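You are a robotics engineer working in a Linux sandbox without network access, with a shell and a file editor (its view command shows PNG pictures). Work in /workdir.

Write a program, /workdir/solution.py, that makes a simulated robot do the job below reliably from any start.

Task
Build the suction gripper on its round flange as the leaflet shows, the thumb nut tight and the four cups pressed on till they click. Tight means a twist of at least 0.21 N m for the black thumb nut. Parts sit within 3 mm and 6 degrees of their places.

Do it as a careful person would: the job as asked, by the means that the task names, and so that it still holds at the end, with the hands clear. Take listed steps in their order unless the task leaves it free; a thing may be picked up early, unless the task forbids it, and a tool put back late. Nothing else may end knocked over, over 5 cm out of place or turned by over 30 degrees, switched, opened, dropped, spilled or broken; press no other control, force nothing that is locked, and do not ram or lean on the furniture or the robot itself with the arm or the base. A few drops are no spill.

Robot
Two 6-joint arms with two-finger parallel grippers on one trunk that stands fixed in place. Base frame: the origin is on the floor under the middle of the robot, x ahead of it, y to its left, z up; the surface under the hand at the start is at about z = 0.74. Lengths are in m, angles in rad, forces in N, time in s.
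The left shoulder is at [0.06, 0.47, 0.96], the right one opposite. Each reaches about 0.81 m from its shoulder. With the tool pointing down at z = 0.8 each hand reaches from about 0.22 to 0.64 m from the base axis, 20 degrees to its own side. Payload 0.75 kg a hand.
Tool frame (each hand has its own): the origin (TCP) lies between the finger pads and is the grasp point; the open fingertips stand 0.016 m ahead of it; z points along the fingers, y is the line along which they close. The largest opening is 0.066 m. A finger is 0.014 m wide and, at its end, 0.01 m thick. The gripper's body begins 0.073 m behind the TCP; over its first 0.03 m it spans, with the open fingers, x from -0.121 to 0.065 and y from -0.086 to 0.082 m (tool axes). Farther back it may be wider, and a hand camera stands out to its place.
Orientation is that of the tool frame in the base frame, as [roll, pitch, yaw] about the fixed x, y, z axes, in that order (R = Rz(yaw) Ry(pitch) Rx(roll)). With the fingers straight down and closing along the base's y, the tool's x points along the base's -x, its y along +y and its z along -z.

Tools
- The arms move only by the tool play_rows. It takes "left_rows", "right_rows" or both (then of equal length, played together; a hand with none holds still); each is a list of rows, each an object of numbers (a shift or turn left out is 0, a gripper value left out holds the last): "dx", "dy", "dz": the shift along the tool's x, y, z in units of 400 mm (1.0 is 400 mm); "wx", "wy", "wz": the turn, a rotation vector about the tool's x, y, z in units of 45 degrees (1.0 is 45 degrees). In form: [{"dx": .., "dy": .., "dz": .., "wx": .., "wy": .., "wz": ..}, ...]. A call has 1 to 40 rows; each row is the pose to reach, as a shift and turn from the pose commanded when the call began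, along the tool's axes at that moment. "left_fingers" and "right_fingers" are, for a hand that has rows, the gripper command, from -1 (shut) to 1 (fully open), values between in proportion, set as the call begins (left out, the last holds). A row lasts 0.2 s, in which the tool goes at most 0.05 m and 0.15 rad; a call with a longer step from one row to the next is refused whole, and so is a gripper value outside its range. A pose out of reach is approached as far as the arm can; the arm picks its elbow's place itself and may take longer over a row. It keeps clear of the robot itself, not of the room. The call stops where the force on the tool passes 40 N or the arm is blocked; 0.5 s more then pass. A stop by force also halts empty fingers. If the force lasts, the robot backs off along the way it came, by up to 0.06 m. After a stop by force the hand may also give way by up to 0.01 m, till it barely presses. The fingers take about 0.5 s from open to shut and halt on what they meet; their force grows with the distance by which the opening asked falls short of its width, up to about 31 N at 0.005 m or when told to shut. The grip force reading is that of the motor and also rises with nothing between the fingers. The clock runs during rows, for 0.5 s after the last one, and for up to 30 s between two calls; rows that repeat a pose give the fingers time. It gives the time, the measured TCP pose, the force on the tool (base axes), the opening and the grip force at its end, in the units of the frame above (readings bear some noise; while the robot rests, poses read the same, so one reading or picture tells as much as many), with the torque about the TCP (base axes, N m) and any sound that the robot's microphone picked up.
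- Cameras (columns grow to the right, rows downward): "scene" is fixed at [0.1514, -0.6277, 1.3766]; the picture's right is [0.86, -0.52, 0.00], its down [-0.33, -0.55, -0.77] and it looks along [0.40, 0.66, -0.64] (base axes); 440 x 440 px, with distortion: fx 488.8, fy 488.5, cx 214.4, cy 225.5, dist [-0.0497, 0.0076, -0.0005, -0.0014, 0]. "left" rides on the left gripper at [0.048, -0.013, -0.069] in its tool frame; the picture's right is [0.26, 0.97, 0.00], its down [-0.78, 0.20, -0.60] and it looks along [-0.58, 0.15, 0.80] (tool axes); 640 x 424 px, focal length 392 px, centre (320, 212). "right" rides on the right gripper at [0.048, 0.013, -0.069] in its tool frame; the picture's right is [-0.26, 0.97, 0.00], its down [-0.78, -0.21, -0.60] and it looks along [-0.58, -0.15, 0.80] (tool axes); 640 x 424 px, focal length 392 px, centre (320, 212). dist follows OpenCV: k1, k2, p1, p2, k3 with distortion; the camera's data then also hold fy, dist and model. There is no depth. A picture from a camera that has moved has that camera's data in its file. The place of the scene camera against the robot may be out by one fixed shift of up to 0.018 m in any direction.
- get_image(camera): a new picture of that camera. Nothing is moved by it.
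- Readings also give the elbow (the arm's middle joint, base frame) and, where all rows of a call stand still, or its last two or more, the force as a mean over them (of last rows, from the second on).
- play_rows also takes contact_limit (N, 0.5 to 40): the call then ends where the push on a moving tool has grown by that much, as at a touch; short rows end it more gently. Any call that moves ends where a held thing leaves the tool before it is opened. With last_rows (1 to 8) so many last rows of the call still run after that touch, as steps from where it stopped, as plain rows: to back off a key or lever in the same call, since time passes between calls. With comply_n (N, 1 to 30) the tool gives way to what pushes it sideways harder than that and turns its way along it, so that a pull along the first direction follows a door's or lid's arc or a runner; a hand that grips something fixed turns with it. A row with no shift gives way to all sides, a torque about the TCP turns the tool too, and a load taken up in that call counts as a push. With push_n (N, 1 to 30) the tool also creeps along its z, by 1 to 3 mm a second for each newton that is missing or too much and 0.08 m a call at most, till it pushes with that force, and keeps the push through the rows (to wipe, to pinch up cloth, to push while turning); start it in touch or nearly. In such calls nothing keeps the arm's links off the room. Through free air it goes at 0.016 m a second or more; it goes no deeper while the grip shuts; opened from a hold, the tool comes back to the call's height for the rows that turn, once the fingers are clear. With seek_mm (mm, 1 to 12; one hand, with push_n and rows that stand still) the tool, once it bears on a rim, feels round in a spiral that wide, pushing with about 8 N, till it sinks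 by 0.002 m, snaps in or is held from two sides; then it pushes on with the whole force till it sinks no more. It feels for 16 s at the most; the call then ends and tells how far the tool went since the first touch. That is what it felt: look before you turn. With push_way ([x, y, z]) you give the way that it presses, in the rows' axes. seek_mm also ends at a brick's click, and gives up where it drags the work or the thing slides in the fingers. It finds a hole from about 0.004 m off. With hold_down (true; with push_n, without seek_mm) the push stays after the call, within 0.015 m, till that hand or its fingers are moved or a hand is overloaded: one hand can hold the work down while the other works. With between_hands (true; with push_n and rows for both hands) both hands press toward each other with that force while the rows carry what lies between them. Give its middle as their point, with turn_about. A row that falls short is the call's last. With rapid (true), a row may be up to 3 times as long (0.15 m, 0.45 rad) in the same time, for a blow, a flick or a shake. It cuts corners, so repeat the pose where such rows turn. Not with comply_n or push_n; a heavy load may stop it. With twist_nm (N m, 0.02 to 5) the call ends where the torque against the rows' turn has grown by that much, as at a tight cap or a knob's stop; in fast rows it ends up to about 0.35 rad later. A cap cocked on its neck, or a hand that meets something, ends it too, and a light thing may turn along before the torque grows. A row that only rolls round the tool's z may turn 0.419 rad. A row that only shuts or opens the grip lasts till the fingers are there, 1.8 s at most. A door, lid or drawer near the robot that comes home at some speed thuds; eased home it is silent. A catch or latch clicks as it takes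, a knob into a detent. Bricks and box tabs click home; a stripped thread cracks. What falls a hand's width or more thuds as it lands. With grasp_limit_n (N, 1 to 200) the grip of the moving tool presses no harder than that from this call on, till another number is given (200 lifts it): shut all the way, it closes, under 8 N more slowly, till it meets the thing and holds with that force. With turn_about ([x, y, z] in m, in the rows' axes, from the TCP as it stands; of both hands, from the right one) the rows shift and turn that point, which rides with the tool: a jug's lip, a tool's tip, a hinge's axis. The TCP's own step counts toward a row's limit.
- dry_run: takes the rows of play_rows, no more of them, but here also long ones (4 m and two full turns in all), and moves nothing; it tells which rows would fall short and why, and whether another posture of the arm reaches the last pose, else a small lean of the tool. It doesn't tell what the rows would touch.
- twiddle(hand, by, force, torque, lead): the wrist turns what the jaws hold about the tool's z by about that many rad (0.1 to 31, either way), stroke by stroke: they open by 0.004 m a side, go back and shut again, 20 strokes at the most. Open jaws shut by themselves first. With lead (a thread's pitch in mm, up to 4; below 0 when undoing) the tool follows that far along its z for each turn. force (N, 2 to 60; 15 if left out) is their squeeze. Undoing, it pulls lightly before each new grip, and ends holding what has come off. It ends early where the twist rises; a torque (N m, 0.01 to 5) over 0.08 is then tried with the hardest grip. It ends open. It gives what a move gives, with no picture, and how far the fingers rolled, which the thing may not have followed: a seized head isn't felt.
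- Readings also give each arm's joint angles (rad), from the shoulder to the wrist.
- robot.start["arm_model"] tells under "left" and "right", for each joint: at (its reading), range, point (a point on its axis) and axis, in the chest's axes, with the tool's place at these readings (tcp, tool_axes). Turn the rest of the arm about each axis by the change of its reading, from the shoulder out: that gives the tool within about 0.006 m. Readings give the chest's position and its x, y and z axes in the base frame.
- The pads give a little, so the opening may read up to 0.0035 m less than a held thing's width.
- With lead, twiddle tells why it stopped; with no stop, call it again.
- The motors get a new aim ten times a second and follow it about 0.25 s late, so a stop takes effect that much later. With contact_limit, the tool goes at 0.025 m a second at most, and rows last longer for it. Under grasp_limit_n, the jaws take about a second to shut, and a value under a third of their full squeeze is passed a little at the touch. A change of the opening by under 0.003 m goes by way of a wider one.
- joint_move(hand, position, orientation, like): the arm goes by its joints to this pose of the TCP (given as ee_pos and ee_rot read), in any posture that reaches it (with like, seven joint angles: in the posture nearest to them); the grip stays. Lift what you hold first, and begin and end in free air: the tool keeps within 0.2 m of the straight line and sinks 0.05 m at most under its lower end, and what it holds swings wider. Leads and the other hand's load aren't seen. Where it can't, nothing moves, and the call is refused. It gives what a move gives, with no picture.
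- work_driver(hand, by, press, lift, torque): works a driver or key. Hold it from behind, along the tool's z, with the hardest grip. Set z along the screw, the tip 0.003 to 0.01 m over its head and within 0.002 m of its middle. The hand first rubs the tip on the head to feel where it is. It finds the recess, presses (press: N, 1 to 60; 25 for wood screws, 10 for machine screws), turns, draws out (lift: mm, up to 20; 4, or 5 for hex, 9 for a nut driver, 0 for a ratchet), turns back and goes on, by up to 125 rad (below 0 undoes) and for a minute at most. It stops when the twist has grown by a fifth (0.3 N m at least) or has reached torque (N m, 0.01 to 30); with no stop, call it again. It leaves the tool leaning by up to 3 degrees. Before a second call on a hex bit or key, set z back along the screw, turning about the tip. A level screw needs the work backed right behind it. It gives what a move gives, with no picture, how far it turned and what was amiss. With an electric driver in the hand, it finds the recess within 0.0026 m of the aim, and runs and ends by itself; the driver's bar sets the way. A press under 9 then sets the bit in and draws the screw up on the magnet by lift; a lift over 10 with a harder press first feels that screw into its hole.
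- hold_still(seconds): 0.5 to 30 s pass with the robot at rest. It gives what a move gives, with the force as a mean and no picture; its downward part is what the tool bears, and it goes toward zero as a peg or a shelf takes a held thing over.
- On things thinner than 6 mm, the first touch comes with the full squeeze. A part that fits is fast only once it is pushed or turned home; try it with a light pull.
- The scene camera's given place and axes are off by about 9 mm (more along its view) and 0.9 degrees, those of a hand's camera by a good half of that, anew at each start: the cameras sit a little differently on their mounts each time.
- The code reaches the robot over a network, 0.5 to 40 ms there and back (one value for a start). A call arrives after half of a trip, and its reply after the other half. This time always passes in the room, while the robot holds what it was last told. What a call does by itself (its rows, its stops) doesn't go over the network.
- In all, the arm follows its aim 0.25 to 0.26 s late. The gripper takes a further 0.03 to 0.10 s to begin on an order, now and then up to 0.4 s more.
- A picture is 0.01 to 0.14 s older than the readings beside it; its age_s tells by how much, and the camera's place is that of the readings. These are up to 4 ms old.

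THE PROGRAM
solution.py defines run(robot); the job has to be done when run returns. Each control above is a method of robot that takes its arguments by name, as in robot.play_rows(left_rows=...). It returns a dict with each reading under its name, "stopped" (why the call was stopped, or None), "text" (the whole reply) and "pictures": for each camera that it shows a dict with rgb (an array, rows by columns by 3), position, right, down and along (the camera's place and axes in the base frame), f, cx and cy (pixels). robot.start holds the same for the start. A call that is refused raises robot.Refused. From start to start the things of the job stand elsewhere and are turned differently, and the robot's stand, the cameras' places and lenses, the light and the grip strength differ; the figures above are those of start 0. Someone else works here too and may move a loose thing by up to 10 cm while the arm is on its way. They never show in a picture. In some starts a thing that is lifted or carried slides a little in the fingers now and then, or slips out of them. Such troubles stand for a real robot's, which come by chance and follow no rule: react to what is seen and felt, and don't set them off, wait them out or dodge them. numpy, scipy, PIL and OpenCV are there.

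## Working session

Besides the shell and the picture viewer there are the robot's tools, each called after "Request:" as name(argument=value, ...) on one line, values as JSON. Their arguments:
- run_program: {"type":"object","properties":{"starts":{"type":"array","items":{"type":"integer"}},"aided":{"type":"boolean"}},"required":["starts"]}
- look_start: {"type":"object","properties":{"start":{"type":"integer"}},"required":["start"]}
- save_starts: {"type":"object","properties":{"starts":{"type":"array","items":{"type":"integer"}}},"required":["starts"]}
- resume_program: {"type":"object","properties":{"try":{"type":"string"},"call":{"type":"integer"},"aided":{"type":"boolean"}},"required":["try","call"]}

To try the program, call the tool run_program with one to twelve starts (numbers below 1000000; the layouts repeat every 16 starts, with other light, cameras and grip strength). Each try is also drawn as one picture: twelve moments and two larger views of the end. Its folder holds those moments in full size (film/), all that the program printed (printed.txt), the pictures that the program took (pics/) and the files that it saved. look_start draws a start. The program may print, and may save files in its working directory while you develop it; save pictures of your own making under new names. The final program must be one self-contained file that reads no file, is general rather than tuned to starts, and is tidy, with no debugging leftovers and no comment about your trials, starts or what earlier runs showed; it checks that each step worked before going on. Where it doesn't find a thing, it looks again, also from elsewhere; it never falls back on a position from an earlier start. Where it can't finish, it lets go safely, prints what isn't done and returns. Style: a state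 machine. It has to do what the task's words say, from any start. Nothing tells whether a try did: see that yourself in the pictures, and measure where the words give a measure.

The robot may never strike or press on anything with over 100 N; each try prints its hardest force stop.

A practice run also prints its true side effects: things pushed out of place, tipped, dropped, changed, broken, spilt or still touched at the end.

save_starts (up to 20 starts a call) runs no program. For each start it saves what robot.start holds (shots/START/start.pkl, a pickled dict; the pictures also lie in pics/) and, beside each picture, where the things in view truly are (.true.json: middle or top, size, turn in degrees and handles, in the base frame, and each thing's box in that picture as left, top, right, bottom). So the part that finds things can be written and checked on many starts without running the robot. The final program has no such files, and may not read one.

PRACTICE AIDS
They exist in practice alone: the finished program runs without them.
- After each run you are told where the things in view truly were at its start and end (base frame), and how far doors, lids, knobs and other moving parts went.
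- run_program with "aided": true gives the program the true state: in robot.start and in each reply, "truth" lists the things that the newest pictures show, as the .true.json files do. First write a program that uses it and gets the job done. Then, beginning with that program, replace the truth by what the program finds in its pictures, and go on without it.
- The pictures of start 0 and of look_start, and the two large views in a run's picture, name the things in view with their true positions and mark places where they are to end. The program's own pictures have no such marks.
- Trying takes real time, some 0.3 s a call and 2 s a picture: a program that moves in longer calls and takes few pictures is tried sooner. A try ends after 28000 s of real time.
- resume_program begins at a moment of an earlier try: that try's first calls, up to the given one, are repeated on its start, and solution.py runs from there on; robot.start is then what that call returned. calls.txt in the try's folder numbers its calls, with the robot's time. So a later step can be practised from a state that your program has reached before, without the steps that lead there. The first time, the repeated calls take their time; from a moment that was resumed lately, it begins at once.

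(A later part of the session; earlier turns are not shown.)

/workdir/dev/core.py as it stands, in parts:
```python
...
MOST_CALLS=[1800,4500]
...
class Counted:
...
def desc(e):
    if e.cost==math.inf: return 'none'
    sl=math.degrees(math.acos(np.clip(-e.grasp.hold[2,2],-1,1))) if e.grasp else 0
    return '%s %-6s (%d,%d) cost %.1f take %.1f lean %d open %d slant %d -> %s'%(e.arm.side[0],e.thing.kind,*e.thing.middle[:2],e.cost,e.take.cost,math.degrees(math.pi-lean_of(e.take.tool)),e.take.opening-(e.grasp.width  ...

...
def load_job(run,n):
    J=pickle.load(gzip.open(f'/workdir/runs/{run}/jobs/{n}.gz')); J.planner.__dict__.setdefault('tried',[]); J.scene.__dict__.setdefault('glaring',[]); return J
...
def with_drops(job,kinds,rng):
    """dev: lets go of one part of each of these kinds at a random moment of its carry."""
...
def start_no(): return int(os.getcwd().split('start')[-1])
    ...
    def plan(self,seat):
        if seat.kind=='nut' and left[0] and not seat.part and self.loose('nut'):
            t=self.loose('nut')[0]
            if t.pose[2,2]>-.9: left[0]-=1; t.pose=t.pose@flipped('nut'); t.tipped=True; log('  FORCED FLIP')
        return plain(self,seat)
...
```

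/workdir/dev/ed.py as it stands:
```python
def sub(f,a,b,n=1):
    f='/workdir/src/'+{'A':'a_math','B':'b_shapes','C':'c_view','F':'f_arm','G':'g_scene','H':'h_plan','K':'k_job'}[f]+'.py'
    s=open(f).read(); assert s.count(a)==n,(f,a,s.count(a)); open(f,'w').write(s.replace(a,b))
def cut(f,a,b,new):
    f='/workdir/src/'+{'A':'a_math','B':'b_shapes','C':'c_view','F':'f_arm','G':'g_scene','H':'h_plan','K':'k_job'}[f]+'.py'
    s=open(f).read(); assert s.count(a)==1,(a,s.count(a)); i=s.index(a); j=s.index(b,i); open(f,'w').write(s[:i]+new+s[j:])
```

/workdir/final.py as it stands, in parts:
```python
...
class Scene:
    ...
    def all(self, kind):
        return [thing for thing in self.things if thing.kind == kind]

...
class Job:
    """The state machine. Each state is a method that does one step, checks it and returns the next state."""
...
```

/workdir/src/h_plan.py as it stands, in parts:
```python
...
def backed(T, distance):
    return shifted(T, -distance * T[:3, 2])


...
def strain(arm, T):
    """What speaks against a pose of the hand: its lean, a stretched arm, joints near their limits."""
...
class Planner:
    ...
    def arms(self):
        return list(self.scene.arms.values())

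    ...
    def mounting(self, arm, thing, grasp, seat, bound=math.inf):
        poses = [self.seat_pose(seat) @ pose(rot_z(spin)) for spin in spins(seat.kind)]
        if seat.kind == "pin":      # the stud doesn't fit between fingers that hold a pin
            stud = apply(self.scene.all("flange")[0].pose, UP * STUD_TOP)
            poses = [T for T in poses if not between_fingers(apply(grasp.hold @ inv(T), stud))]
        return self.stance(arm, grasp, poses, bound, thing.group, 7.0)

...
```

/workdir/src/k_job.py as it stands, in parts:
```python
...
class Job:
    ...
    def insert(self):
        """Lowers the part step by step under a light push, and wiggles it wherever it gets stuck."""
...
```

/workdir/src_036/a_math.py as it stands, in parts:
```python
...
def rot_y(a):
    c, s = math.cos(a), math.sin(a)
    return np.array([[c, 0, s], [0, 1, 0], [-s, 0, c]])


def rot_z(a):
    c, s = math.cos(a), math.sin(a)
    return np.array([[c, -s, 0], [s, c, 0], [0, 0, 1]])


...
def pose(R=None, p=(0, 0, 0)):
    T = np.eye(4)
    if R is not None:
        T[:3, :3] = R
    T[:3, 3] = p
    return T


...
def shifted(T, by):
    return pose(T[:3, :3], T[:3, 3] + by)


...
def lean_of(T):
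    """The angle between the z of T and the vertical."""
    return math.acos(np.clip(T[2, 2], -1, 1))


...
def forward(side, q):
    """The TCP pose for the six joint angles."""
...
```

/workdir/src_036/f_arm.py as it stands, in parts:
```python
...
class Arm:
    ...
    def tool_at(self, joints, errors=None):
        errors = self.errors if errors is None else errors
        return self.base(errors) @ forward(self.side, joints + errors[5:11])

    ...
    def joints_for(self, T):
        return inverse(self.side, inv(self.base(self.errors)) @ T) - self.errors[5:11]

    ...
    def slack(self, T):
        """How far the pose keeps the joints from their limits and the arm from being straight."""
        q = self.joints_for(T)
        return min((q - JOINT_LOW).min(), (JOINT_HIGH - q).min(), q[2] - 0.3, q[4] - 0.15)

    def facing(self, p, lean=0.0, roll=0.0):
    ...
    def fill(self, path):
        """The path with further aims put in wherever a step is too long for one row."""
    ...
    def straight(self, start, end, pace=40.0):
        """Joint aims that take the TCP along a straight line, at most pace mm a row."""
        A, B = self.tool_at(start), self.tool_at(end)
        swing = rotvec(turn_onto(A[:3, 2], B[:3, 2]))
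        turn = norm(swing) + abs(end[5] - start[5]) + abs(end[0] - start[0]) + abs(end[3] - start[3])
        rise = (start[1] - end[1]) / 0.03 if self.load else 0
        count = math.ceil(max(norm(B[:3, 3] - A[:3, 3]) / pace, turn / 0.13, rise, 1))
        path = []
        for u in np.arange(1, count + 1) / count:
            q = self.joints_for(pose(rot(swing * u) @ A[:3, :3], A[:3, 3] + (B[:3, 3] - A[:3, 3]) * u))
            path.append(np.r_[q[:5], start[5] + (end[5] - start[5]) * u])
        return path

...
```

```bash
cd /workdir; cat dev/core.py; ls runs/041_start1046
```

```text
import glob,pickle,os
for _f in sorted(glob.glob('/workdir/src/[a-y]_*.py')): exec(compile(open(_f).read(),_f,'exec'),globals())
np.set_printoptions(precision=3,suppress=True,linewidth=170)
def kind_of(n):
    for k,w in(('flange','gripper flange'),('frame','cup frame'),('gasket','gasket'),('board','parts board'),('cup','suction cup'),('washer','thick washer'),('nut','thumb nut'),('pin','dowel'),('rest','rest block')):
        if w in n: return k
def true_things(tr):
    return [Thing(kind_of(t['name']),pose(rot_z(deg(t['yaw'])),[t['centre'][0]*1000,t['centre'][1]*1000,t['foot_top_z'][0]*1000])) for t in tr if kind_of(t['name'])]
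def dots(im,uv,col=(255,0,255),sc=1,r=12):
    for u,v in uv:
        if abs(u)<3000 and abs(v)<3000: cv2.circle(im,(int(((u+.5)*sc-.5)*16),int(((v+.5)*sc-.5)*16)),r,col,-1,cv2.LINE_AA,4)
def tile(ims,cols=3,sc=1,out='/workdir/pics/a.png'):
    ims=list(ims)
    while len(ims)%cols: ims.append(0*ims[0])
    cv2.imwrite(out,cv2.resize(np.vstack([np.hstack(ims[i:i+cols]) for i in range(0,len(ims),cols)])[...,::-1],None,fx=sc,fy=sc,interpolation=cv2.INTER_AREA))
def old_views(run):
    L=pickle.load(open(f'/workdir/runs/{run}/log.pkl','rb')); out=[]
    for tag,r,x in L:
        if tag.startswith('pic') and 'scene' not in tag:
            h=tag[4:]; out.append(View(r['pictures'][h],h,inverse(h,read_pose(x,h)),x[h+'_gripper_width']*1000)); out[-1].read=x
    return L,out
def camnom(h):
    s=1 if h=='left' else -1
    u,_,v=np.linalg.svd(np.array([[.2562*s,.9666,0],[-.7755,.2055*s,-.597],[-.577,.153*s,.802]]).T)
    return pose(u@v,[47.9,-12.9*s,-69.2])

RUNS={1:'007_start1',**{k:f'008_start{k}' for k in(16,19,21,22,23,26,27,28,29,30,31)}}
class Fake:
    def __init__(s,start): s.start=start
def survey_data(st):
    out,start=pickle.load(open(f'/workdir/runs/{RUNS[st]}/views.pkl','rb')); return out,start
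def truth_of(st):
    d={}
    for f in glob.glob(f'/workdir/shots/{st%16}/pics/*.true.json'):
        import json; j=json.load(open(f))
        for t in (j if isinstance(j,list) else j['things']): d[t['name'],tuple(np.round(t['centre'],2))]=t
    return list(d.values())
def load_survey(st):
    out,start=survey_data(st); arms={h:Arm(Fake(start),h) for h in('left','right')}; V=[]
    for h,a in arms.items():
        W=[]
        for p,side,q,o in out:
            if side==h and o>60:
                v=View(p,h,q,o); W.append(v)
        a.find_mount(W)
        for v in W: a.place(v)
        V+=W
    return arms,V

import time
MOST_CALLS=[1800,4500]
LOG=[None]
def log(*a):
    if LOG[0]: print(*a,file=LOG[0],flush=True)
class Counted:
    def __init__(s,robot,n=0): s.r,s.n,s.start,s.Refused=robot,n,robot.start,robot.Refused; s.f=open('replies.txt','w'); s.t=0; s.t0=time.time()
    def __getattr__(s,k):
        if k.startswith('__'): raise AttributeError(k)
        def call(**kw):
            if s.n>MOST_CALLS[0] or time.time()-s.t0>MOST_CALLS[1]: raise TimeoutError('dev guard')
            r=getattr(s.r,k)(**kw); s.n+=1; s.last=r; s.t=r.get('t',s.t)
            print('#',s.n,k,{a:(len(b) if a.endswith('rows') and isinstance(b,list) else b) for a,b in kw.items()},file=s.f)
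            if k!='get_image': print('  ',' | '.join(l for l in r['text'].split('\n') if not any(w in l for w in('joint angles','elbow','chest','_ee_','wrist_torque','joints allow','mean force','grip_force')))[:700],file=s.f)
            s.f.flush(); return r
        return call
def checkpoint(robot,state,name=None):
    import copyreg,io
    class P(pickle.Pickler):
        def persistent_id(s,o): return 'robot' if o is robot else None
    with open(f'ck_{name or robot.n}.pkl','wb') as f: P(f).dump((robot.n,state))
    log('checkpoint',name,robot.n)
def restore(robot,path):
    class U(pickle.Unpickler):
        def persistent_load(s,p): return robot
    n,state=U(open('/workdir/runs/'+path,'rb')).load()
    if robot is not None: robot.n=n
    return state
def _vstate(s): return {k:v for k,v in s.__dict__.items() if k not in('smooth','_flow','_colours','unexplained')}
def _vset(s,d): s.__dict__.update(d); s.unexplained=1.0; s._flow,s._colours={},{}; s.smooth=cv2.GaussianBlur(np.sqrt(s.rgb.astype(np.float32)+8)*22,(0,0),0.7)
View.__getstate__=_vstate; View.__setstate__=_vset
def overlay(v,things,sc=1):
    im=cv2.resize(v.rgb,None,fx=sc,fy=sc,interpolation=cv2.INTER_CUBIC) if sc!=1 else v.rgb.copy()
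    for t in filter(v.sees,things): dots(im,v.project(apply(t.pose,v.facing(t,things)[:,:3])),sc=sc)
    return im
def guarded(fn):
    def run(robot):
        LOG[0]=open('log.txt','w')
        try: fn(Counted(robot))
        except Exception as e:
            import traceback; log(traceback.format_exc()); print("ERR",repr(e)[:200])
    return run
SURVEY=[(270,320,940,-15,30),(280,360,920,-20,-45),(380,230,960,5,-95),(470,310,900,-20,30),(420,120,920,-20,30),(500,40,930,25,105),(270,30,930,-15,-15)]
def do_survey(robot):
    arms={h:Arm(robot,h) for h in('left','right')}; V=[a.view(robot.start['pictures'][h]) for h,a in arms.items()]
    for h,s in(('left',1),('right',-1)): arms[h].jump(arms[h].facing((300,s*400,1000)))
    for h,s in(('left',1),('right',-1)):
        a=arms[h]
        for x,y,z,l,r in SURVEY: a.move(a.facing((x,s*y,z),deg(l),deg(s*r))); V.append(a.look())
        a.move(a.facing((300,s*400,1000)))
    S=Scene(arms); S.study(V); return S,V
def at_tip(R,p): return pose(R,np.asarray(p,float)-R@TIP)
def down(yaw): return rot_z(yaw)@DOWN
def state(a): return 'F %s M %s w %.1f g %.0f'%(a.force.round(1),a.torque.round(2),a.opening,a.reply[a.side+'_grip_force'])
SNAPS=[]
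def snap(a,things):
    v=a.look(); SNAPS.append((v,[Thing(t.kind,t.pose.copy()) for t in things])); pickle.dump(SNAPS,open('snaps.pkl','wb')); return v

def err(a,P,pt=TIP): return (rot_z(-a.joints[0])@(apply(a.tool,pt)-apply(P,pt))).round(1)
def tail(a): return ' | '.join(l for l in a.reply['text'].split('\n') if l and not l.startswith(('t:','left_','right_','chest','left joints','right joints','stops so')))[:300]
def keep(v,things):
    import copy
    w=copy.copy(v) if 0 else View.__new__(View); w.__dict__.update(_vstate(v)); n=len(SNAPS); SNAPS.append(0); log('     [snap %d]'%n)
    os.makedirs('snaps',exist_ok=True); w.rgb=cv2.imencode('.jpg',w.rgb,[1,95])[1]; w.blind=np.packbits(w.blind)
    pickle.dump((w.__dict__,[(t.kind,t.pose.copy()) for t in things]),open('snaps/%d.pkl'%n,'wb'))
def load_snap(run,n):
    d,th=pickle.load(open(f'/workdir/runs/{run}/snaps/{n}.pkl','rb')); d['rgb']=cv2.imdecode(d['rgb'],1); d['blind']=np.unpackbits(d['blind']).reshape(424,640)>0
    v=View.__new__(View); _vset(v,d); return v,[Thing(k,T,lean_of(T)>.05) for k,T in th]
def desc(e):
    if e.cost==math.inf: return 'none'
    sl=math.degrees(math.acos(np.clip(-e.grasp.hold[2,2],-1,1))) if e.grasp else 0
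    return '%s %-6s (%d,%d) cost %.1f take %.1f lean %d open %d slant %d -> %s'%(e.arm.side[0],e.thing.kind,*e.thing.middle[:2],e.cost,e.take.cost,math.degrees(math.pi-lean_of(e.take.tool)),e.take.opening-(e.grasp.width if e.grasp else 0),sl,'seat' if e.seat else ('shove ' if not e.grasp else 'drag ')+str(e.shift.round()) if e.shift is not None else '%s %d'%(e.spot.round(),math.degrees(lean_of(e.left))))

import gzip,copy
def _astate(s):
    d=dict(s.__dict__); d['robot']=None; d['reply']={k:v for k,v in s.reply.items() if k!='pictures'}; return d
Arm.__getstate__=_astate
DUMPS=[0]
def dump(job):
    if not LOG[0] or LOG[0].name!='log.txt': return
    os.makedirs('jobs',exist_ok=True); r=job.robot; job.robot=None
    pickle.dump(job,gzip.open('jobs/%d.gz'%DUMPS[0],'wb',compresslevel=1)); job.robot=r; log('     [snap job %d]'%DUMPS[0]); DUMPS[0]+=1
def load_job(run,n):
    J=pickle.load(gzip.open(f'/workdir/runs/{run}/jobs/{n}.gz')); J.planner.__dict__.setdefault('tried',[]); J.scene.__dict__.setdefault('glaring',[]); return J
FORCE={}

def with_drops(job,kinds,rng):
    """dev: lets go of one part of each of these kinds at a random moment of its carry."""
    kinds=list(kinds); left=[None]; plain=Arm.play
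    def play(arm,path,opening=None,**o):
        if job.hold is None or arm is not job.arm or job.thing.kind not in kinds: left[0]=None; return plain(arm,path,opening,**o)
        if left[0] is None: left[0]=int(rng.integers(4,60))
        path=list(path)
        if left[0]>=len(path): left[0]-=len(path); return plain(arm,path,opening,**o)
        k=left[0]; left[0]=None; kinds.remove(job.thing.kind)
        if k: plain(arm,path[:k],opening,**o)
        rest=(path[k:]+path[-1:]*3)[:3]
        log('  FORCED DROP',job.thing.kind,(arm.tool@job.hold)[:3,3].round())
        plain(arm,rest,arm.opening+5); plain(arm,rest[-1:]*4,0); arm.aim=arm.joints
        return False
    Arm.play=play
def start_no(): return int(os.getcwd().split('start')[-1])
def drops_over(job,kinds,rng,radius=42):
    """dev: lets go of one part of each of these kinds somewhere over the flange."""
    kinds=list(kinds); plain=Job.align
    def align(self):
        if self.thing.kind not in kinds: return plain(self)
        kinds.remove(self.thing.kind); arm=self.arm; a=rng.uniform(0,6.3); r=rng.uniform(2,radius)
        seat=self.errand.seat; T=shifted(self.over_seat(max(seat.entry+rng.uniform(14,40),STUD_TOP+12-seat.place[2]-46*(seat.base=='frame'))),(r*math.cos(a),r*math.sin(a),0))
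        self.travel(arm,T); log('  FORCED DROP',self.thing.kind,(arm.tool@self.hold)[:3,3].round(),'off',self.off_seat().round())
        arm.play([arm.aim]*2,arm.opening+5); arm.play([arm.aim]*4,0)
        return self.recover
    Job.align=align
def flips(job,n):
    left=[n]; plain=Job.plan
    def plan(self,seat):
        if seat.kind=='nut' and left[0] and not seat.part and self.loose('nut'):
            t=self.loose('nut')[0]
            if t.pose[2,2]>-.9: left[0]-=1; t.pose=t.pose@flipped('nut'); t.tipped=True; log('  FORCED FLIP')
        return plain(self,seat)
    Job.plan=plan
calls.txt
film
film.png
jobs
log.txt
pics
printed.txt
replies.txt
snaps
solution.py
```

```bash
cd /workdir; grep -n "^# 23[1-5] " -A1 runs/041_start1046/replies.txt | cut -c1-800; grep -n "flight stopped" runs/041_start1046/log.txt | head -5; awk 'NR>=1' runs/041_start1046/log.txt | grep -n -B25 -m1 "flight stopped" | cut -c1-220; for r in runs/03[1-5]_*; do n=$(grep -c "flight stopped" $r/log.txt 2>/dev/null); [ "$n" != "0" ] && echo $r $n; done; cat dev/build.py
```

```text
406:# 231 play_rows {'left_rows': 40}
407-   t: 433.1 | left_ft_force: [-1.9, 1.7, 0.8] | left_gripper_width: 0.0069 | right_ft_force: [0.1, 0.6, 0.9] | right_gripper_width: 0.0657
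408:# 232 play_rows {'left_rows': 9}
409-   t: 435.4 | left_ft_force: [-0.5, 0.0, 0.6] | left_gripper_width: 0.0069 | right_ft_force: [0.1, -0.1, -0.6] | right_gripper_width: 0.0657
410:# 233 play_rows {'left_rows': 9}
411-   t: 438.0 | left_ft_force: [-1.4, 0.7, 0.4] | left_gripper_width: 0.0069 | right_ft_force: [-0.4, -0.3, -0.4] | right_gripper_width: 0.0657
412:# 234 play_rows {'left_rows': 24}
413-   t: 439.5 | left_ft_force: [-1.9, 2.0, 0.1] | left_gripper_width: 0.0069 | left hand out of reach, approached as far as the arm can: row 5 (row 5: joint 6 at its end (1 is at the shoulder); short by 0.003 m and 0.122 rad) | right_ft_force: [-0.3, 0.2, 0.3] | right_gripper_width: 0.0657
414:# 235 play_rows {'left_rows': 40}
415-   t: 447.8 | left_ft_force: [-0.5, -0.2, 0.5] | left_gripper_width: 0.0069 | right_ft_force: [-0.4, 0.7, -0.8] | right_gripper_width: 0.0657 | stops so far: 1 | stopped in row 39 (left hand): the arm was blocked; the commanded pose is now the measured one
299:  flight stopped None F [-1.9  2.   0.1] M [0.   0.03 0.07] w 6.9 g 33
300:  flight stopped stopped in row 39 (left hand): the arm was blocked; the commanded pose is now the measured one F [-0.5 -0.2  0.5] M [ 0.16  0.01 -0.08] w 6.9 g 33
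301:  flight stopped None F [-7.2 -3.8 -1.9] M [ 0.93 -0.42 -0.68] w 6.9 g 33
303:  flight stopped stopped in row 7 (left hand): the arm was blocked; the commanded pose is now the measured one F [-0.3 -1.2  0.5] M [0.03 0.04 0.04] w 6.9 g 33
304:  flight stopped stopped in row 9 (left hand): the arm was blocked; the commanded pose is now the measured one F [-0.2 -2.  -0.5] M [ 0.49 -0.12 -0.3 ] w 6.9 g 33
274-== find 212 t 383
275-   found pin [383.8 310.  743.8] lean 90
276-     [snap 35]
277-     [snap 36]
278-     [snap 37]
279-== choose 218 t 397
280-     [snap job 5]
281-    so far l pin    (383,309) cost 15.2 take 3.6 lean 37 open 16 slant 52 -> seat | other l pin    (383,309) cost 16.1 take 0.2 lean 0 open 16 slant 90 -> [375. 140.] 90
282-  errand l pin    (383,309) cost 15.2 take 3.6 lean 37 open 16 slant 52 -> seat
283-== approach 218 t 397
284-  seen True [ 1.9 -1.1 -0. ] sup 0.48
285-     [snap 38]
286-  seen True [0.2 0.3 0.1] sup 0.53
287-     [snap 39]
288-== grasp 222 t 416
289-    down 10 [ 0.4  0.1 -0.8] fz 2.4
290-    down 3 [ 0.1 -0.2  0.6] fz 1.8
291-    down 0 [ 0.8 -0.1  0.6] fz 2.6
292-  shut [-0.7  0.2 -0. ] F [-0.9  0.6  0.4] M [-0.03  0.01  0.01] w 6.9 g 33
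293-== lift 227 t 421
294-    refit 0.39 0.39
295-  in hand [-0.037  0.032  1.326 -0.002  0.006 -0.003] w 6.9
296-     [snap 40]
297-== aim 230 t 424
298-== align 230 t 424
299:  flight stopped None F [-1.9  2.   0.1] M [0.   0.03 0.07] w 6.9 g 33
runs/031_start137 1
runs/031_start138 1
runs/032_start1016 1
runs/032_start1017 1
runs/032_start1018 1
runs/032_start1021 1
runs/032_start1022 10
runs/032_start1023 1
runs/032_start1026 2
runs/032_start1029 2
runs/033_start148 1
runs/033_start153 1
runs/034_start1030 2
runs/034_start1031 3
runs/034_start1032 2
runs/034_start1033 1
runs/034_start1034 1
runs/034_start1035 1
import glob,re,ast,sys
src=''.join(open(f).read() for f in sorted(glob.glob('/workdir/src/[a-y]_*.py')))
src='\n'.join(l for l in src.split('\n') if not l.rstrip().endswith('# dev'))
src=re.sub(r'\n+(# -{20,})',r'\n\n\n\1',src)
src=re.sub(r'\n{4,}','\n\n\n',src)
tree=ast.parse(src)
for i,l in enumerate(src.split('\n')):
    if len(l)>120: print('long',i+1,len(l),l.strip()[:70])
names={}
for n in ast.walk(tree):
    if isinstance(n,(ast.FunctionDef,ast.ClassDef)): names[n.name]=n.lineno
for n in tree.body:
    if isinstance(n,ast.Assign):
        for t in ast.walk(n.targets[0]):
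            if isinstance(t,ast.Name): names[t.id]=n.lineno
for n in ast.walk(tree):
    if isinstance(n,ast.Attribute) and isinstance(n.ctx,ast.Store): names.setdefault(n.attr,n.lineno)
used=set()
for n in ast.walk(tree):
    if isinstance(n,ast.Name) and isinstance(n.ctx,ast.Load): used.add(n.id)
    if isinstance(n,ast.Attribute) and isinstance(n.ctx,ast.Load): used.add(n.attr)
print('unused:',[k for k in names if k not in used and not k.startswith('__')])
import builtins
defined=set(dir(builtins))|{n.id for n in ast.walk(tree) if isinstance(n,ast.Name) and isinstance(n.ctx,ast.Store)}|{n.name for n in ast.walk(tree) if isinstance(n,(ast.FunctionDef,ast.ClassDef))}|{a.arg for n in ast.walk(tree) if isinstance(n,ast.arguments) for a in n.args+n.kwonlyargs+[x for x in (n.vararg,n.kwarg) if x]}|{(a.asname or a.name) for n in ast.walk(tree) if isinstance(n,(ast.Import,ast.ImportFrom)) for a in n.names}|{n.name for n in ast.walk(tree) if isinstance(n,ast.ExceptHandler)}
print('undefined:',{n.id for n in ast.walk(tree) if isinstance(n,ast.Name)}-defined)
for f in ast.walk(tree):
    if isinstance(f,ast.FunctionDef):
        st={n.id for n in ast.walk(f) if isinstance(n,ast.Name) and isinstance(n.ctx,ast.Store)}|{a.arg for a in f.args.args}
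        ld={n.id for n in ast.walk(f) if isinstance(n,ast.Name) and isinstance(n.ctx,ast.Load)}
        if st-ld-{'_','self'}: print('unused local',f.name,st-ld-{'_','self'})
open(sys.argv[1] if len(sys.argv)>1 else '/workdir/final.py','w').write(src); print(len(src.split('\n')),'lines')
```

```bash
cd /workdir/dev; export OMP_NUM_THREADS=1 OPENBLAS_NUM_THREADS=1; cat > w1.py <<'E'
from core import *
import core
J=load_job('041_start1046',5)
seat=next(s for s in J.seats if not s.fast)
e=J.plan(seat); print(desc(e))
arm=e.arm
g=J.planner.mounting(arm,e.thing,e.grasp,e.seat)
print(arm.joints_for(e.take.tool),arm.joints_for(g.tool))
print('joint angles',arm.reply[arm.side+'_joint angles'],arm.joints)
start=shifted(e.take.tool,UP*40)
class A(Arm):
    pass
q0=arm.joints_for(start)
Arm.joints=property(lambda s:q0)
goal=shifted(g.tool,UP*49)
path=[q0]
for T in J.planner.way(arm,goal,70):
    p=arm.straight(path[-1],arm.joints_for(T))
    for q in p: print(q)
    print()
    path+=p
E
python3 -u w1.py
```

```text
l pin    (383,309) cost 15.2 take 3.6 lean 37 open 16 slant 52 -> seat
[-0.811  0.457  2.388  1.709  0.543 -2.642] [-0.395  0.506  2.252 -2.477  0.554 -0.279]
joint angles [0.648, 0.408, 0.0, 1.492, -0.002, 1.475, 1.386] [-0.646  0.408  1.493  0.002  1.475 -1.388]
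[-0.812  0.267  2.4    1.428  0.551 -2.316]
[-0.812  0.229  2.398  1.368  0.559 -2.249]
[-0.812  0.192  2.395  1.309  0.57  -2.182]
[-0.812  0.156  2.39   1.251  0.584 -2.115]
[-0.812  0.121  2.383  1.197  0.6   -2.048]
[-0.813  0.087  2.375  1.145  0.617 -1.981]
[-0.813  0.054  2.366  1.096  0.637 -1.915]
[-0.813  0.023  2.355  1.05   0.659 -1.848]

[-0.813  0.023  2.355  1.05   0.659 -1.848]

[-0.804  0.022  2.356  1.058  0.636 -1.822]
[-0.794  0.02   2.357  1.065  0.613 -1.795]
[-0.785  0.019  2.358  1.073  0.589 -1.769]
[-0.776  0.018  2.359  1.081  0.565 -1.743]
[-0.766  0.018  2.36   1.089  0.541 -1.717]
[-0.756  0.017  2.361  1.098  0.517 -1.691]
[-0.746  0.017  2.362  1.107  0.493 -1.664]
[-0.736  0.018  2.362  1.116  0.469 -1.638]
[-0.726  0.018  2.362  1.126  0.444 -1.612]
[-0.716  0.019  2.363  1.136  0.419 -1.586]
[-0.705  0.02   2.363  1.147  0.395 -1.559]
[-0.695  0.022  2.363  1.158  0.37  -1.533]
[-0.685  0.024  2.362  1.171  0.344 -1.507]
[-0.674  0.026  2.362  1.185  0.319 -1.481]
[-0.663  0.029  2.361  1.2    0.294 -1.455]
[-0.653  0.032  2.36   1.218  0.269 -1.428]
[-0.642  0.035  2.359  1.237  0.243 -1.402]
[-0.632  0.038  2.358  1.26   0.218 -1.376]
[-0.621  0.042  2.356  1.287  0.193 -1.35 ]
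[-0.61   0.047  2.355  1.32   0.167 -1.324]
[-0.599  0.051  2.353  1.362  0.142 -1.297]
[-0.589  0.056  2.35   1.416  0.118 -1.271]
[-0.578  0.061  2.348  1.493  0.093 -1.245]
[-0.568  0.067  2.345  1.606  0.07  -1.219]
[-0.557  0.073  2.342  1.789  0.048 -1.193]
[-0.547  0.079  2.339  2.108  0.031 -1.166]
[-0.536  0.085  2.336  2.626  0.022 -1.14 ]
[-0.526  0.092  2.332  3.177  0.028 -1.114]
[-0.516  0.1    2.328 -2.746  0.044 -1.088]
[-0.506  0.107  2.324 -2.54   0.065 -1.062]
[-0.496  0.115  2.319 -2.415  0.087 -1.035]
[-0.486  0.123  2.315 -2.333  0.111 -1.009]
[-0.476  0.131  2.309 -2.274  0.135 -0.983]
[-0.467  0.14   2.304 -2.23   0.16  -0.957]
[-0.457  0.149  2.298 -2.195  0.184 -0.93 ]
[-0.448  0.158  2.292 -2.166  0.209 -0.904]
[-0.439  0.168  2.286 -2.142  0.233 -0.878]
[-0.43   0.177  2.28  -2.122  0.258 -0.852]
[-0.421  0.187  2.273 -2.104  0.282 -0.826]
[-0.413  0.198  2.265 -2.087  0.306 -0.799]
[-0.404  0.208  2.258 -2.073  0.33  -0.773]
[-0.396  0.219  2.25  -2.059  0.354 -0.747]

[-0.396  0.219  2.25  -2.059  0.354 -0.747]

[-0.396  0.249  2.255 -2.132  0.373 -0.68 ]
[-0.396  0.279  2.259 -2.197  0.394 -0.613]
[-0.396  0.311  2.262 -2.254  0.416 -0.545]
[-0.396  0.343  2.263 -2.305  0.439 -0.478]
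```

```bash
cd /workdir/dev; export OMP_NUM_THREADS=1 OPENBLAS_NUM_THREADS=1; cp -r ../src ../src_037; cat > w2.py <<'E'
from core import *
import core,sys
J=load_job('041_start1046',5)
rng=np.random.default_rng(0)
cur=[None]
Arm.joints=property(lambda s:cur[0])
def stance(arm):
    while True:
        p=np.array([rng.uniform(270,560),rng.uniform(-100,400)*(1 if arm.side=='left' else -1),rng.uniform(750,830)])
        az=rng.uniform(0,6.3)
        T=pose(rot_z(az)@rot_y(deg(rng.uniform(0,56)))@rot_z(rng.uniform(0,6.3))@DOWN,p)
        if strain(arm,T)<12: return T
bad=0;n=0;rows=[];lows=[];steps=0
for k in range(1500):
    arm=list(J.arms.values())[k%2]
    A,B=stance(arm),stance(arm)
    cur[0]=arm.joints_for(shifted(A,UP*40)); path=[cur[0]]
    for T in J.planner.way(arm,backed(B,60) if k%4<2 else shifted(B,UP*49),70): path+=arm.straight(path[-1],arm.joints_for(T))
    P=np.array(path); arm.aim=P[0]; F=np.array([P[0]]+arm.fill(path[1:]))
    g=np.array([gap(forward(arm.side,a),forward(arm.side,b)) for a,b in zip(F,F[1:])])
    steps+=norm(g[:,:3],axis=1).max()>50 or norm(g[:,3:],axis=1).max()>.15
    lows.append((P[:,4].min(),np.abs(P[:,3]).max(),np.abs(np.diff(P[:,3])).max(),np.abs(P[:,5]).max(),min(P[0,4],P[-1,4]),max(math.pi-lean_of(arm.tool_at(q)) for q in P[::3]),max(P[:,2]),len(F)))
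L=np.array(lows)
print('min q4 <.05,.1,.15,.2',[(L[:,0]<x).sum() for x in(.05,.1,.15,.2)],'q3>3',(L[:,1]>3).sum(),'dq3>.4',(L[:,2]>.4).sum(),'q5>3.04',(L[:,3]>3.04).sum(),'long steps',steps,'max lean',np.degrees(L[:,5].max()),'q2',L[:,6].max(),'rows',L[:,7].mean())
print(L[np.argsort(L[:,0])[:8]])
E
python3 -u w2.py
cat > _e.py <<'E'
from ed import *
sub('F','''        """How far the pose keeps the joints from their limits and the arm from being straight."""
        q = self.joints_for(T)
        return min((q - JOINT_LOW).min(), (JOINT_HIGH - q).min(), q[2] - 0.3, q[4] - 0.15)
''','''        """How far the pose keeps the joints from their limits, and elbow and wrist from being straight."""
        q = self.joints_for(T)
        bend = q[4] * math.sin(max(abs(q[3]), math.pi / 2))     # a wrist that is bent up straightens as the hand rises
        return min((q - JOINT_LOW).min(), (JOINT_HIGH - q).min(), q[2] - 0.3, bend - 0.15)
''')
sub('F','''        """Joint aims that take the TCP along a straight line, at most pace mm a row."""
''','''        """Joint aims that take the TCP along a straight line, at most pace mm a row.

        The hand swings the short way, unless that would straighten the wrist: then it swings as its joints turn.
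        """
''')
sub('F','''            q = self.joints_for(pose(rot(swing * u) @ A[:3, :3], A[:3, 3] + (B[:3, 3] - A[:3, 3]) * u))
            path.append(np.r_[q[:5], start[5] + (end[5] - start[5]) * u])
''','''            between = start + (end - start) * u
            R = rot(swing * u) @ A[:3, :3] if abs(end[3] - start[3]) < 1.5 else self.tool_at(between)[:3, :3]
            q = self.joints_for(pose(R, A[:3, 3] + (B[:3, 3] - A[:3, 3]) * u))
            path.append(np.r_[q[:5], between[5]])
''')
E
python3 _e.py; python3 -u w2.py
```

```text
min q4 <.05,.1,.15,.2 [np.int64(6), np.int64(19), np.int64(38), np.int64(53)] q3>3 8 dq3>.4 21 q5>3.04 30 long steps 10 max lean 55.944696016812514 q2 2.931505950647997 rows 37.64266666666666
[[-0.018  2.416  3.165  1.843  0.535  0.864  2.763 58.   ]
 [-0.017  2.746  5.346  1.259  0.459  0.895  2.348 68.   ]
 [-0.011  3.13   5.028  1.401  0.352  0.881  2.191 78.   ]
 [ 0.013  1.515  0.831  2.32   0.552  0.96   2.073 81.   ]
 [ 0.02   1.789  0.456  2.085  0.273  0.835  2.932 83.   ]
 [ 0.042  1.534  2.169  2.751  0.633  0.909  1.972 87.   ]
 [ 0.051  3.1    6.029  1.602  0.322  0.818  2.603 90.   ]
 [ 0.055  2.683  0.454  2.822  0.206  0.793  2.3   79.   ]]
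min q4 <.05,.1,.15,.2 [np.int64(0), np.int64(0), np.int64(0), np.int64(0)] q3>3 0 dq3>.4 0 q5>3.04 31 long steps 0 max lean 60.98236535250417 q2 2.902054082059581 rows 36.38333333333333
[[ 0.253  1.903  0.039  2.198  0.261  0.95   2.243 62.   ]
 [ 0.26   1.381  0.081  1.567  0.26   0.635  2.228 60.   ]
 [ 0.272  1.86   0.076  1.963  0.282  0.76   2.099 40.   ]
 [ 0.273  2.089  0.071  1.674  0.322  1.002  1.757 57.   ]
 [ 0.274  1.481  0.058  2.832  0.274  0.878  2.176 37.   ]
 [ 0.278  0.987  0.043  2.408  0.29   0.746  1.718 55.   ]
 [ 0.279  1.461  0.24   0.576  0.279  0.598  2.429 27.   ]
 [ 0.281  2.167  0.091  2.755  0.337  0.811  2.161 76.   ]]
```

```bash
cd /workdir; python3 dev/build.py; cat > dev/wrap_pin.py <<'E'
import sys,os; sys.path.insert(0,'/workdir/dev')
import core, numpy as np
@core.guarded
def run(robot):
    n=core.start_no(); rng=np.random.default_rng(n); J=core.Job(robot); core.MOST_CALLS[:]=600,1000
    core.with_drops(J,['pin'],rng)
    choose=core.Job.choose
    def stop(self): return self.finish if all(s.fast for s in self.seats[:2]) else choose(self)
    stop.__name__='choose'; core.Job.choose=stop
    J.run()
E
cp dev/wrap_pin.py solution.py
```

```text
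unused: []
undefined: set()
2615 lines
```

Request:
run_program(starts=[1046,1042,1047,1048,1050,1051])

```text
start 1046: the program ran to its end; ended at 429 s after 246 calls; force stops 0; side effects: none; picture: runs/042_start1046/film.png
truly, at the start (base frame, m): gripper flange middle [0.541, 0.206, 0.777], turned 13.0 degrees; dowel pin middle [0.39, 0.094, 0.755], turned -127.0 degrees; dowel pin middle [0.419, 0.003, 0.755], turned 134.0 degrees; red gasket middle [0.297, 0.267, 0.742], turned 6.0 degrees; blue cup frame middle [0.554, 0.009, 0.758], turned -31.0 degrees; thick washer middle [0.553, -0.172, 0.742], turned 5.0 degrees; black thumb nut middle [0.305, -0.158, 0.747], turned 154.0 degrees; orange suction cup middle [0.428, -0.165, 0.762], turned 93.0 degrees; orange suction cup middle [0.376, -0.031, 0.754], turned 60.0 degrees; orange suction cup middle [0.404, -0.048, 0.76], turned 4.0 degrees; wooden parts board middle [0.426, -0.193, 0.749], turned -85.0 degrees; wooden rest block middle [0.325, 0.2, 0.747], turned -90.0 degrees
truly, at the end (base frame, m): gripper flange middle [0.495, 0.222, 0.777], turned -30.0 degrees; dowel pin middle [0.472, 0.236, 0.783], turned 154.0 degrees; dowel pin middle [0.518, 0.208, 0.783], turned 145.0 degrees; red gasket middle [0.297, 0.267, 0.742], turned 6.0 degrees; blue cup frame middle [0.554, 0.009, 0.758], turned -31.0 degrees; thick washer middle [0.553, -0.172, 0.742], turned 5.0 degrees; black thumb nut middle [0.305, -0.158, 0.747], turned 154.0 degrees; orange suction cup middle [0.428, -0.165, 0.762], turned 93.0 degrees; orange suction cup middle [0.293, -0.255, 0.754], turned -33.0 degrees; orange suction cup middle [0.376, -0.031, 0.754], turned 60.0 degrees; new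 element middle [0.395, -0.59, 0.767], turned -90.0 degrees; wooden parts board middle [0.426, -0.193, 0.749], turned -85.0 degrees; clear relay middle [0.545, 0.585, 0.766], turned -90.0 degrees; dark parts rack middle [0.505, 0.635, 0.75], turned -90.0 degrees; clogged element middle [0.435, -0.74, 0.799], turned -90.0 degrees
Not done: gasket, frame, washer, nut, cup, cup, cup, cup (None).

start 1042: the program ran to its end; ended at 217 s after 110 calls; force stops 0; side effects: none; picture: runs/042_start1042/film.png
truly, at the start (base frame, m): gripper flange middle [0.368, 0.046, 0.777], turned 32.0 degrees; dowel pin middle [0.247, 0.043, 0.755], turned -23.0 degrees; dowel pin middle [0.332, 0.138, 0.755], turned 18.0 degrees; red gasket middle [0.306, 0.281, 0.742], turned 72.0 degrees; blue cup frame middle [0.473, 0.257, 0.758], turned 18.0 degrees; thick washer middle [0.518, 0.087, 0.742], turned -165.0 degrees; black thumb nut middle [0.293, -0.271, 0.747], turned -96.0 degrees; orange suction cup middle [0.372, -0.347, 0.754], turned -77.0 degrees; orange suction cup middle [0.449, -0.332, 0.754], turned 84.0 degrees; orange suction cup middle [0.553, -0.181, 0.754], turned 131.0 degrees; orange suction cup middle [0.54, 0.03, 0.754], turned -111.0 degrees; wooden rest block middle [0.325, 0.2, 0.747], turned -90.0 degrees; wooden parts board middle [0.435, -0.175, 0.749], turned -90.0 degrees; gripper leaflet middle [0.708, -0.004, 0.873], turned -94.0 degrees
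truly, at the end (base frame, m): gripper flange middle [0.368, 0.046, 0.777], turned 32.0 degrees; dowel pin middle [0.391, 0.06, 0.783], turned 153.0 degrees; dowel pin middle [0.345, 0.032, 0.783], turned -159.0 degrees; red gasket middle [0.306, 0.281, 0.742], turned 72.0 degrees; blue cup frame middle [0.473, 0.257, 0.758], turned 18.0 degrees; thick washer middle [0.518, 0.087, 0.742], turned -165.0 degrees; black thumb nut middle [0.293, -0.271, 0.747], turned -96.0 degrees; orange suction cup middle [0.372, -0.347, 0.754], turned -77.0 degrees; orange suction cup middle [0.449, -0.332, 0.754], turned 84.0 degrees; orange suction cup middle [0.553, -0.181, 0.754], turned 131.0 degrees; orange suction cup middle [0.54, 0.03, 0.754], turned -111.0 degrees; red mushroom head middle [0.345, 0.56, 0.754], turned -90.0 degrees; new element middle [0.395, -0.59, 0.767], turned -90.0 degrees; wooden rest block middle [0.325, 0.2, 0.747], turned -90.0 degrees; white fuse middle [0.47, 0.573, 0.765], turned -90.0 degrees; orange lamp lens middle [0.31, 0.63, 0.751], turned -90.0 degrees
Not done: gasket, frame, washer, nut, cup, cup, cup, cup (None).

start 1047: the program ran to its end; ended at 344 s after 167 calls; force stops 0; side effects: none; picture: runs/042_start1047/film.png
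truly, at the start (base frame, m): gripper flange middle [0.435, 0.165, 0.777], turned -120.0 degrees; dowel pin middle [0.414, 0.071, 0.755], turned 80.0 degrees; dowel pin middle [0.508, -0.124, 0.763], turned -15.0 degrees; red gasket middle [0.361, 0.396, 0.742], turned 30.0 degrees; blue cup frame middle [0.52, 0.355, 0.758], turned -149.0 degrees; thick washer middle [0.386, -0.153, 0.742], turned 45.0 degrees; black thumb nut middle [0.32, 0.089, 0.747], turned 102.0 degrees; orange suction cup middle [0.63, -0.106, 0.754], turned 20.0 degrees; orange suction cup middle [0.309, 0.01, 0.754], turned 72.0 degrees; orange suction cup middle [0.326, -0.106, 0.754], turned -36.0 degrees; orange suction cup middle [0.577, 0.196, 0.754], turned 129.0 degrees; wooden parts board middle [0.451, -0.078, 0.749], turned -83.0 degrees; wooden rest block middle [0.375, 0.3, 0.747], turned -90.0 degrees; red mushroom head middle [0.395, 0.66, 0.754], turned -90.0 degrees
truly, at the end (base frame, m): gripper flange middle [0.435, 0.164, 0.777], turned -119.0 degrees; dowel pin middle [0.422, 0.14, 0.783], turned -80.0 degrees; dowel pin middle [0.448, 0.187, 0.783], turned 80.0 degrees; red gasket middle [0.361, 0.396, 0.742], turned 30.0 degrees; blue cup frame middle [0.52, 0.355, 0.758], turned -149.0 degrees; thick washer middle [0.386, -0.153, 0.742], turned 45.0 degrees; black thumb nut middle [0.32, 0.089, 0.747], turned 102.0 degrees; orange suction cup middle [0.63, -0.106, 0.754], turned 20.0 degrees; orange suction cup middle [0.309, 0.01, 0.754], turned 72.0 degrees; orange suction cup middle [0.326, -0.106, 0.754], turned -36.0 degrees; orange suction cup middle [0.577, 0.196, 0.754], turned 129.0 degrees; wooden rest block middle [0.375, 0.3, 0.747], turned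 -90.0 degrees; new element middle [0.445, -0.49, 0.767], turned -90.0 degrees; clogged element middle [0.485, -0.64, 0.799], turned -90.0 degrees; red mushroom head middle [0.395, 0.66, 0.754], turned -90.0 degrees; orange lamp lens middle [0.36, 0.73, 0.751], turned -90.0 degrees
Not done: gasket, frame, washer, nut, cup, cup, cup, cup (None).

start 1048: the program ran to its end; ended at 303 s after 191 calls; force stops 0; side effects: none; picture: runs/042_start1048/film.png
truly, at the start (base frame, m): gripper flange middle [0.423, 0.058, 0.777], turned -171.0 degrees; dowel pin middle [0.341, -0.214, 0.755], turned -119.0 degrees; dowel pin middle [0.32, 0.161, 0.755], turned 102.0 degrees; red gasket middle [0.617, 0.185, 0.742], turned 159.0 degrees; blue cup frame middle [0.497, 0.314, 0.758], turned -103.0 degrees; thick washer middle [0.509, -0.282, 0.742], turned -63.0 degrees; black thumb nut middle [0.322, 0.117, 0.747], turned -120.0 degrees; orange suction cup middle [0.318, 0.281, 0.754], turned -162.0 degrees; orange suction cup middle [0.618, -0.244, 0.754], turned 179.0 degrees; orange suction cup middle [0.558, 0.028, 0.754], turned -70.0 degrees; orange suction cup middle [0.544, 0.105, 0.754], turned -20.0 degrees; wooden rest block middle [0.375, 0.25, 0.747], turned -90.0 degrees; wooden parts board middle [0.485, -0.125, 0.749], turned -90.0 degrees
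truly, at the end (base frame, m): gripper flange middle [0.43, 0.126, 0.777], turned 134.0 degrees; dowel pin middle [0.449, 0.107, 0.783], turned 148.0 degrees; dowel pin middle [0.411, 0.146, 0.783], turned 121.0 degrees; red gasket middle [0.617, 0.185, 0.742], turned 159.0 degrees; blue cup frame middle [0.497, 0.314, 0.758], turned -103.0 degrees; thick washer middle [0.509, -0.282, 0.742], turned -63.0 degrees; black thumb nut middle [0.322, 0.117, 0.747], turned -120.0 degrees; orange suction cup middle [0.318, 0.281, 0.754], turned -162.0 degrees; orange suction cup middle [0.618, -0.244, 0.754], turned 179.0 degrees; orange suction cup middle [0.558, 0.028, 0.754], turned -70.0 degrees; orange suction cup middle [0.544, 0.105, 0.754], turned -20.0 degrees; wooden rest block middle [0.375, 0.25, 0.747], turned -90.0 degrees; new element middle [0.445, -0.54, 0.767], turned -90.0 degrees; clogged element middle [0.485, -0.69, 0.799], turned -90.0 degrees; wooden parts board middle [0.485, -0.125, 0.749], turned -90.0 degrees
Not done: gasket, frame, washer, nut, cup, cup, cup, cup (None).

start 1050: the program ran to its end; ended at 482 s after 268 calls; force stops 0; side effects: none; picture: runs/042_start1050/film.png
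truly, at the start (base frame, m): gripper flange middle [0.372, 0.171, 0.777], turned -179.0 degrees; dowel pin middle [0.481, -0.029, 0.763], turned -157.0 degrees; dowel pin middle [0.428, -0.194, 0.763], turned -172.0 degrees; red gasket middle [0.381, 0.386, 0.742], turned -58.0 degrees; blue cup frame middle [0.543, 0.352, 0.758], turned 141.0 degrees; thick washer middle [0.379, 0.084, 0.742], turned 113.0 degrees; black thumb nut middle [0.292, -0.178, 0.747], turned -37.0 degrees; orange suction cup middle [0.384, 0.283, 0.754], turned 175.0 degrees; orange suction cup middle [0.28, -0.032, 0.754], turned 71.0 degrees; orange suction cup middle [0.297, 0.082, 0.754], turned 14.0 degrees; orange suction cup middle [0.545, 0.125, 0.754], turned -74.0 degrees; wooden parts board middle [0.421, -0.099, 0.749], turned -91.0 degrees; wooden rest block middle [0.325, 0.3, 0.747], turned -90.0 degrees
truly, at the end (base frame, m): gripper flange middle [0.452, 0.186, 0.777], turned 0.0 degrees; dowel pin middle [0.479, 0.186, 0.783], turned 55.0 degrees; dowel pin middle [0.425, 0.186, 0.783], turned -79.0 degrees; red gasket middle [0.381, 0.386, 0.742], turned -58.0 degrees; blue cup frame middle [0.543, 0.352, 0.758], turned 141.0 degrees; black thumb nut middle [0.292, -0.178, 0.747], turned -37.0 degrees; orange suction cup middle [0.384, 0.283, 0.754], turned 175.0 degrees; orange suction cup middle [0.28, -0.032, 0.754], turned 71.0 degrees; orange suction cup middle [0.297, 0.082, 0.754], turned 14.0 degrees; new element middle [0.395, -0.49, 0.767], turned -90.0 degrees; wooden rest block middle [0.325, 0.3, 0.747], turned -90.0 degrees; clogged element middle [0.435, -0.64, 0.799], turned -90.0 degrees; red mushroom head middle [0.345, 0.66, 0.754], turned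 -90.0 degrees; wooden parts board middle [0.421, -0.099, 0.749], turned -91.0 degrees; orange lamp lens middle [0.31, 0.73, 0.751], turned -90.0 degrees; grey fuse cap middle [0.38, 0.73, 0.754], turned -90.0 degrees
Not done: gasket, frame, washer, nut, cup, cup, cup, cup (None).

start 1051: the program ran to its end; ended at 1010 s after 585 calls; force stops 0; side effects: none; picture: runs/042_start1051/film.png
truly, at the start (base frame, m): gripper flange middle [0.239, 0.049, 0.777], turned 83.0 degrees; dowel pin middle [0.282, -0.079, 0.755], turned 68.0 degrees; dowel pin middle [0.454, -0.015, 0.755], turned 128.0 degrees; red gasket middle [0.27, 0.209, 0.752], turned -90.0 degrees; blue cup frame middle [0.409, 0.174, 0.758], turned -69.0 degrees; thick washer middle [0.449, -0.367, 0.742], turned 28.0 degrees; black thumb nut middle [0.557, -0.108, 0.747], turned -29.0 degrees; orange suction cup middle [0.262, -0.238, 0.754], turned -46.0 degrees; orange suction cup middle [0.376, -0.08, 0.754], turned -46.0 degrees; orange suction cup middle [0.409, 0.059, 0.754], turned -171.0 degrees; orange suction cup middle [0.381, 0.001, 0.754], turned 171.0 degrees; wooden parts board middle [0.385, -0.225, 0.749], turned -90.0 degrees; wooden rest block middle [0.238, 0.185, 0.747], turned -110.0 degrees
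truly, at the end (base frame, m): gripper flange middle [0.279, 0.009, 0.777], turned 180.0 degrees; dowel pin middle [0.499, -0.24, 0.744], turned 180.0 degrees; dowel pin middle [0.306, 0.008, 0.783], turned -169.0 degrees; red gasket middle [0.27, 0.209, 0.752], turned -90.0 degrees; blue cup frame middle [0.409, 0.174, 0.758], turned -69.0 degrees; thick washer middle [0.449, -0.367, 0.742], turned 28.0 degrees; black thumb nut middle [0.557, -0.108, 0.747], turned -29.0 degrees; orange suction cup middle [0.262, -0.238, 0.754], turned -46.0 degrees; orange suction cup middle [0.376, -0.08, 0.754], turned -46.0 degrees; orange suction cup middle [0.409, 0.059, 0.754], turned -171.0 degrees; orange suction cup middle [0.381, 0.001, 0.754], turned 171.0 degrees; wooden parts board middle [0.385, -0.225, 0.749], turned -90.0 degrees; new element middle [0.345, -0.64, 0.767], turned -90.0 degrees; wooden rest block middle [0.238, 0.185, 0.747], turned -110.0 degrees; clogged element middle [0.385, -0.79, 0.799], turned -90.0 degrees
Not done: pin, gasket, frame, washer, nut, cup, cup, cup, cup (the pin would not go on).
```

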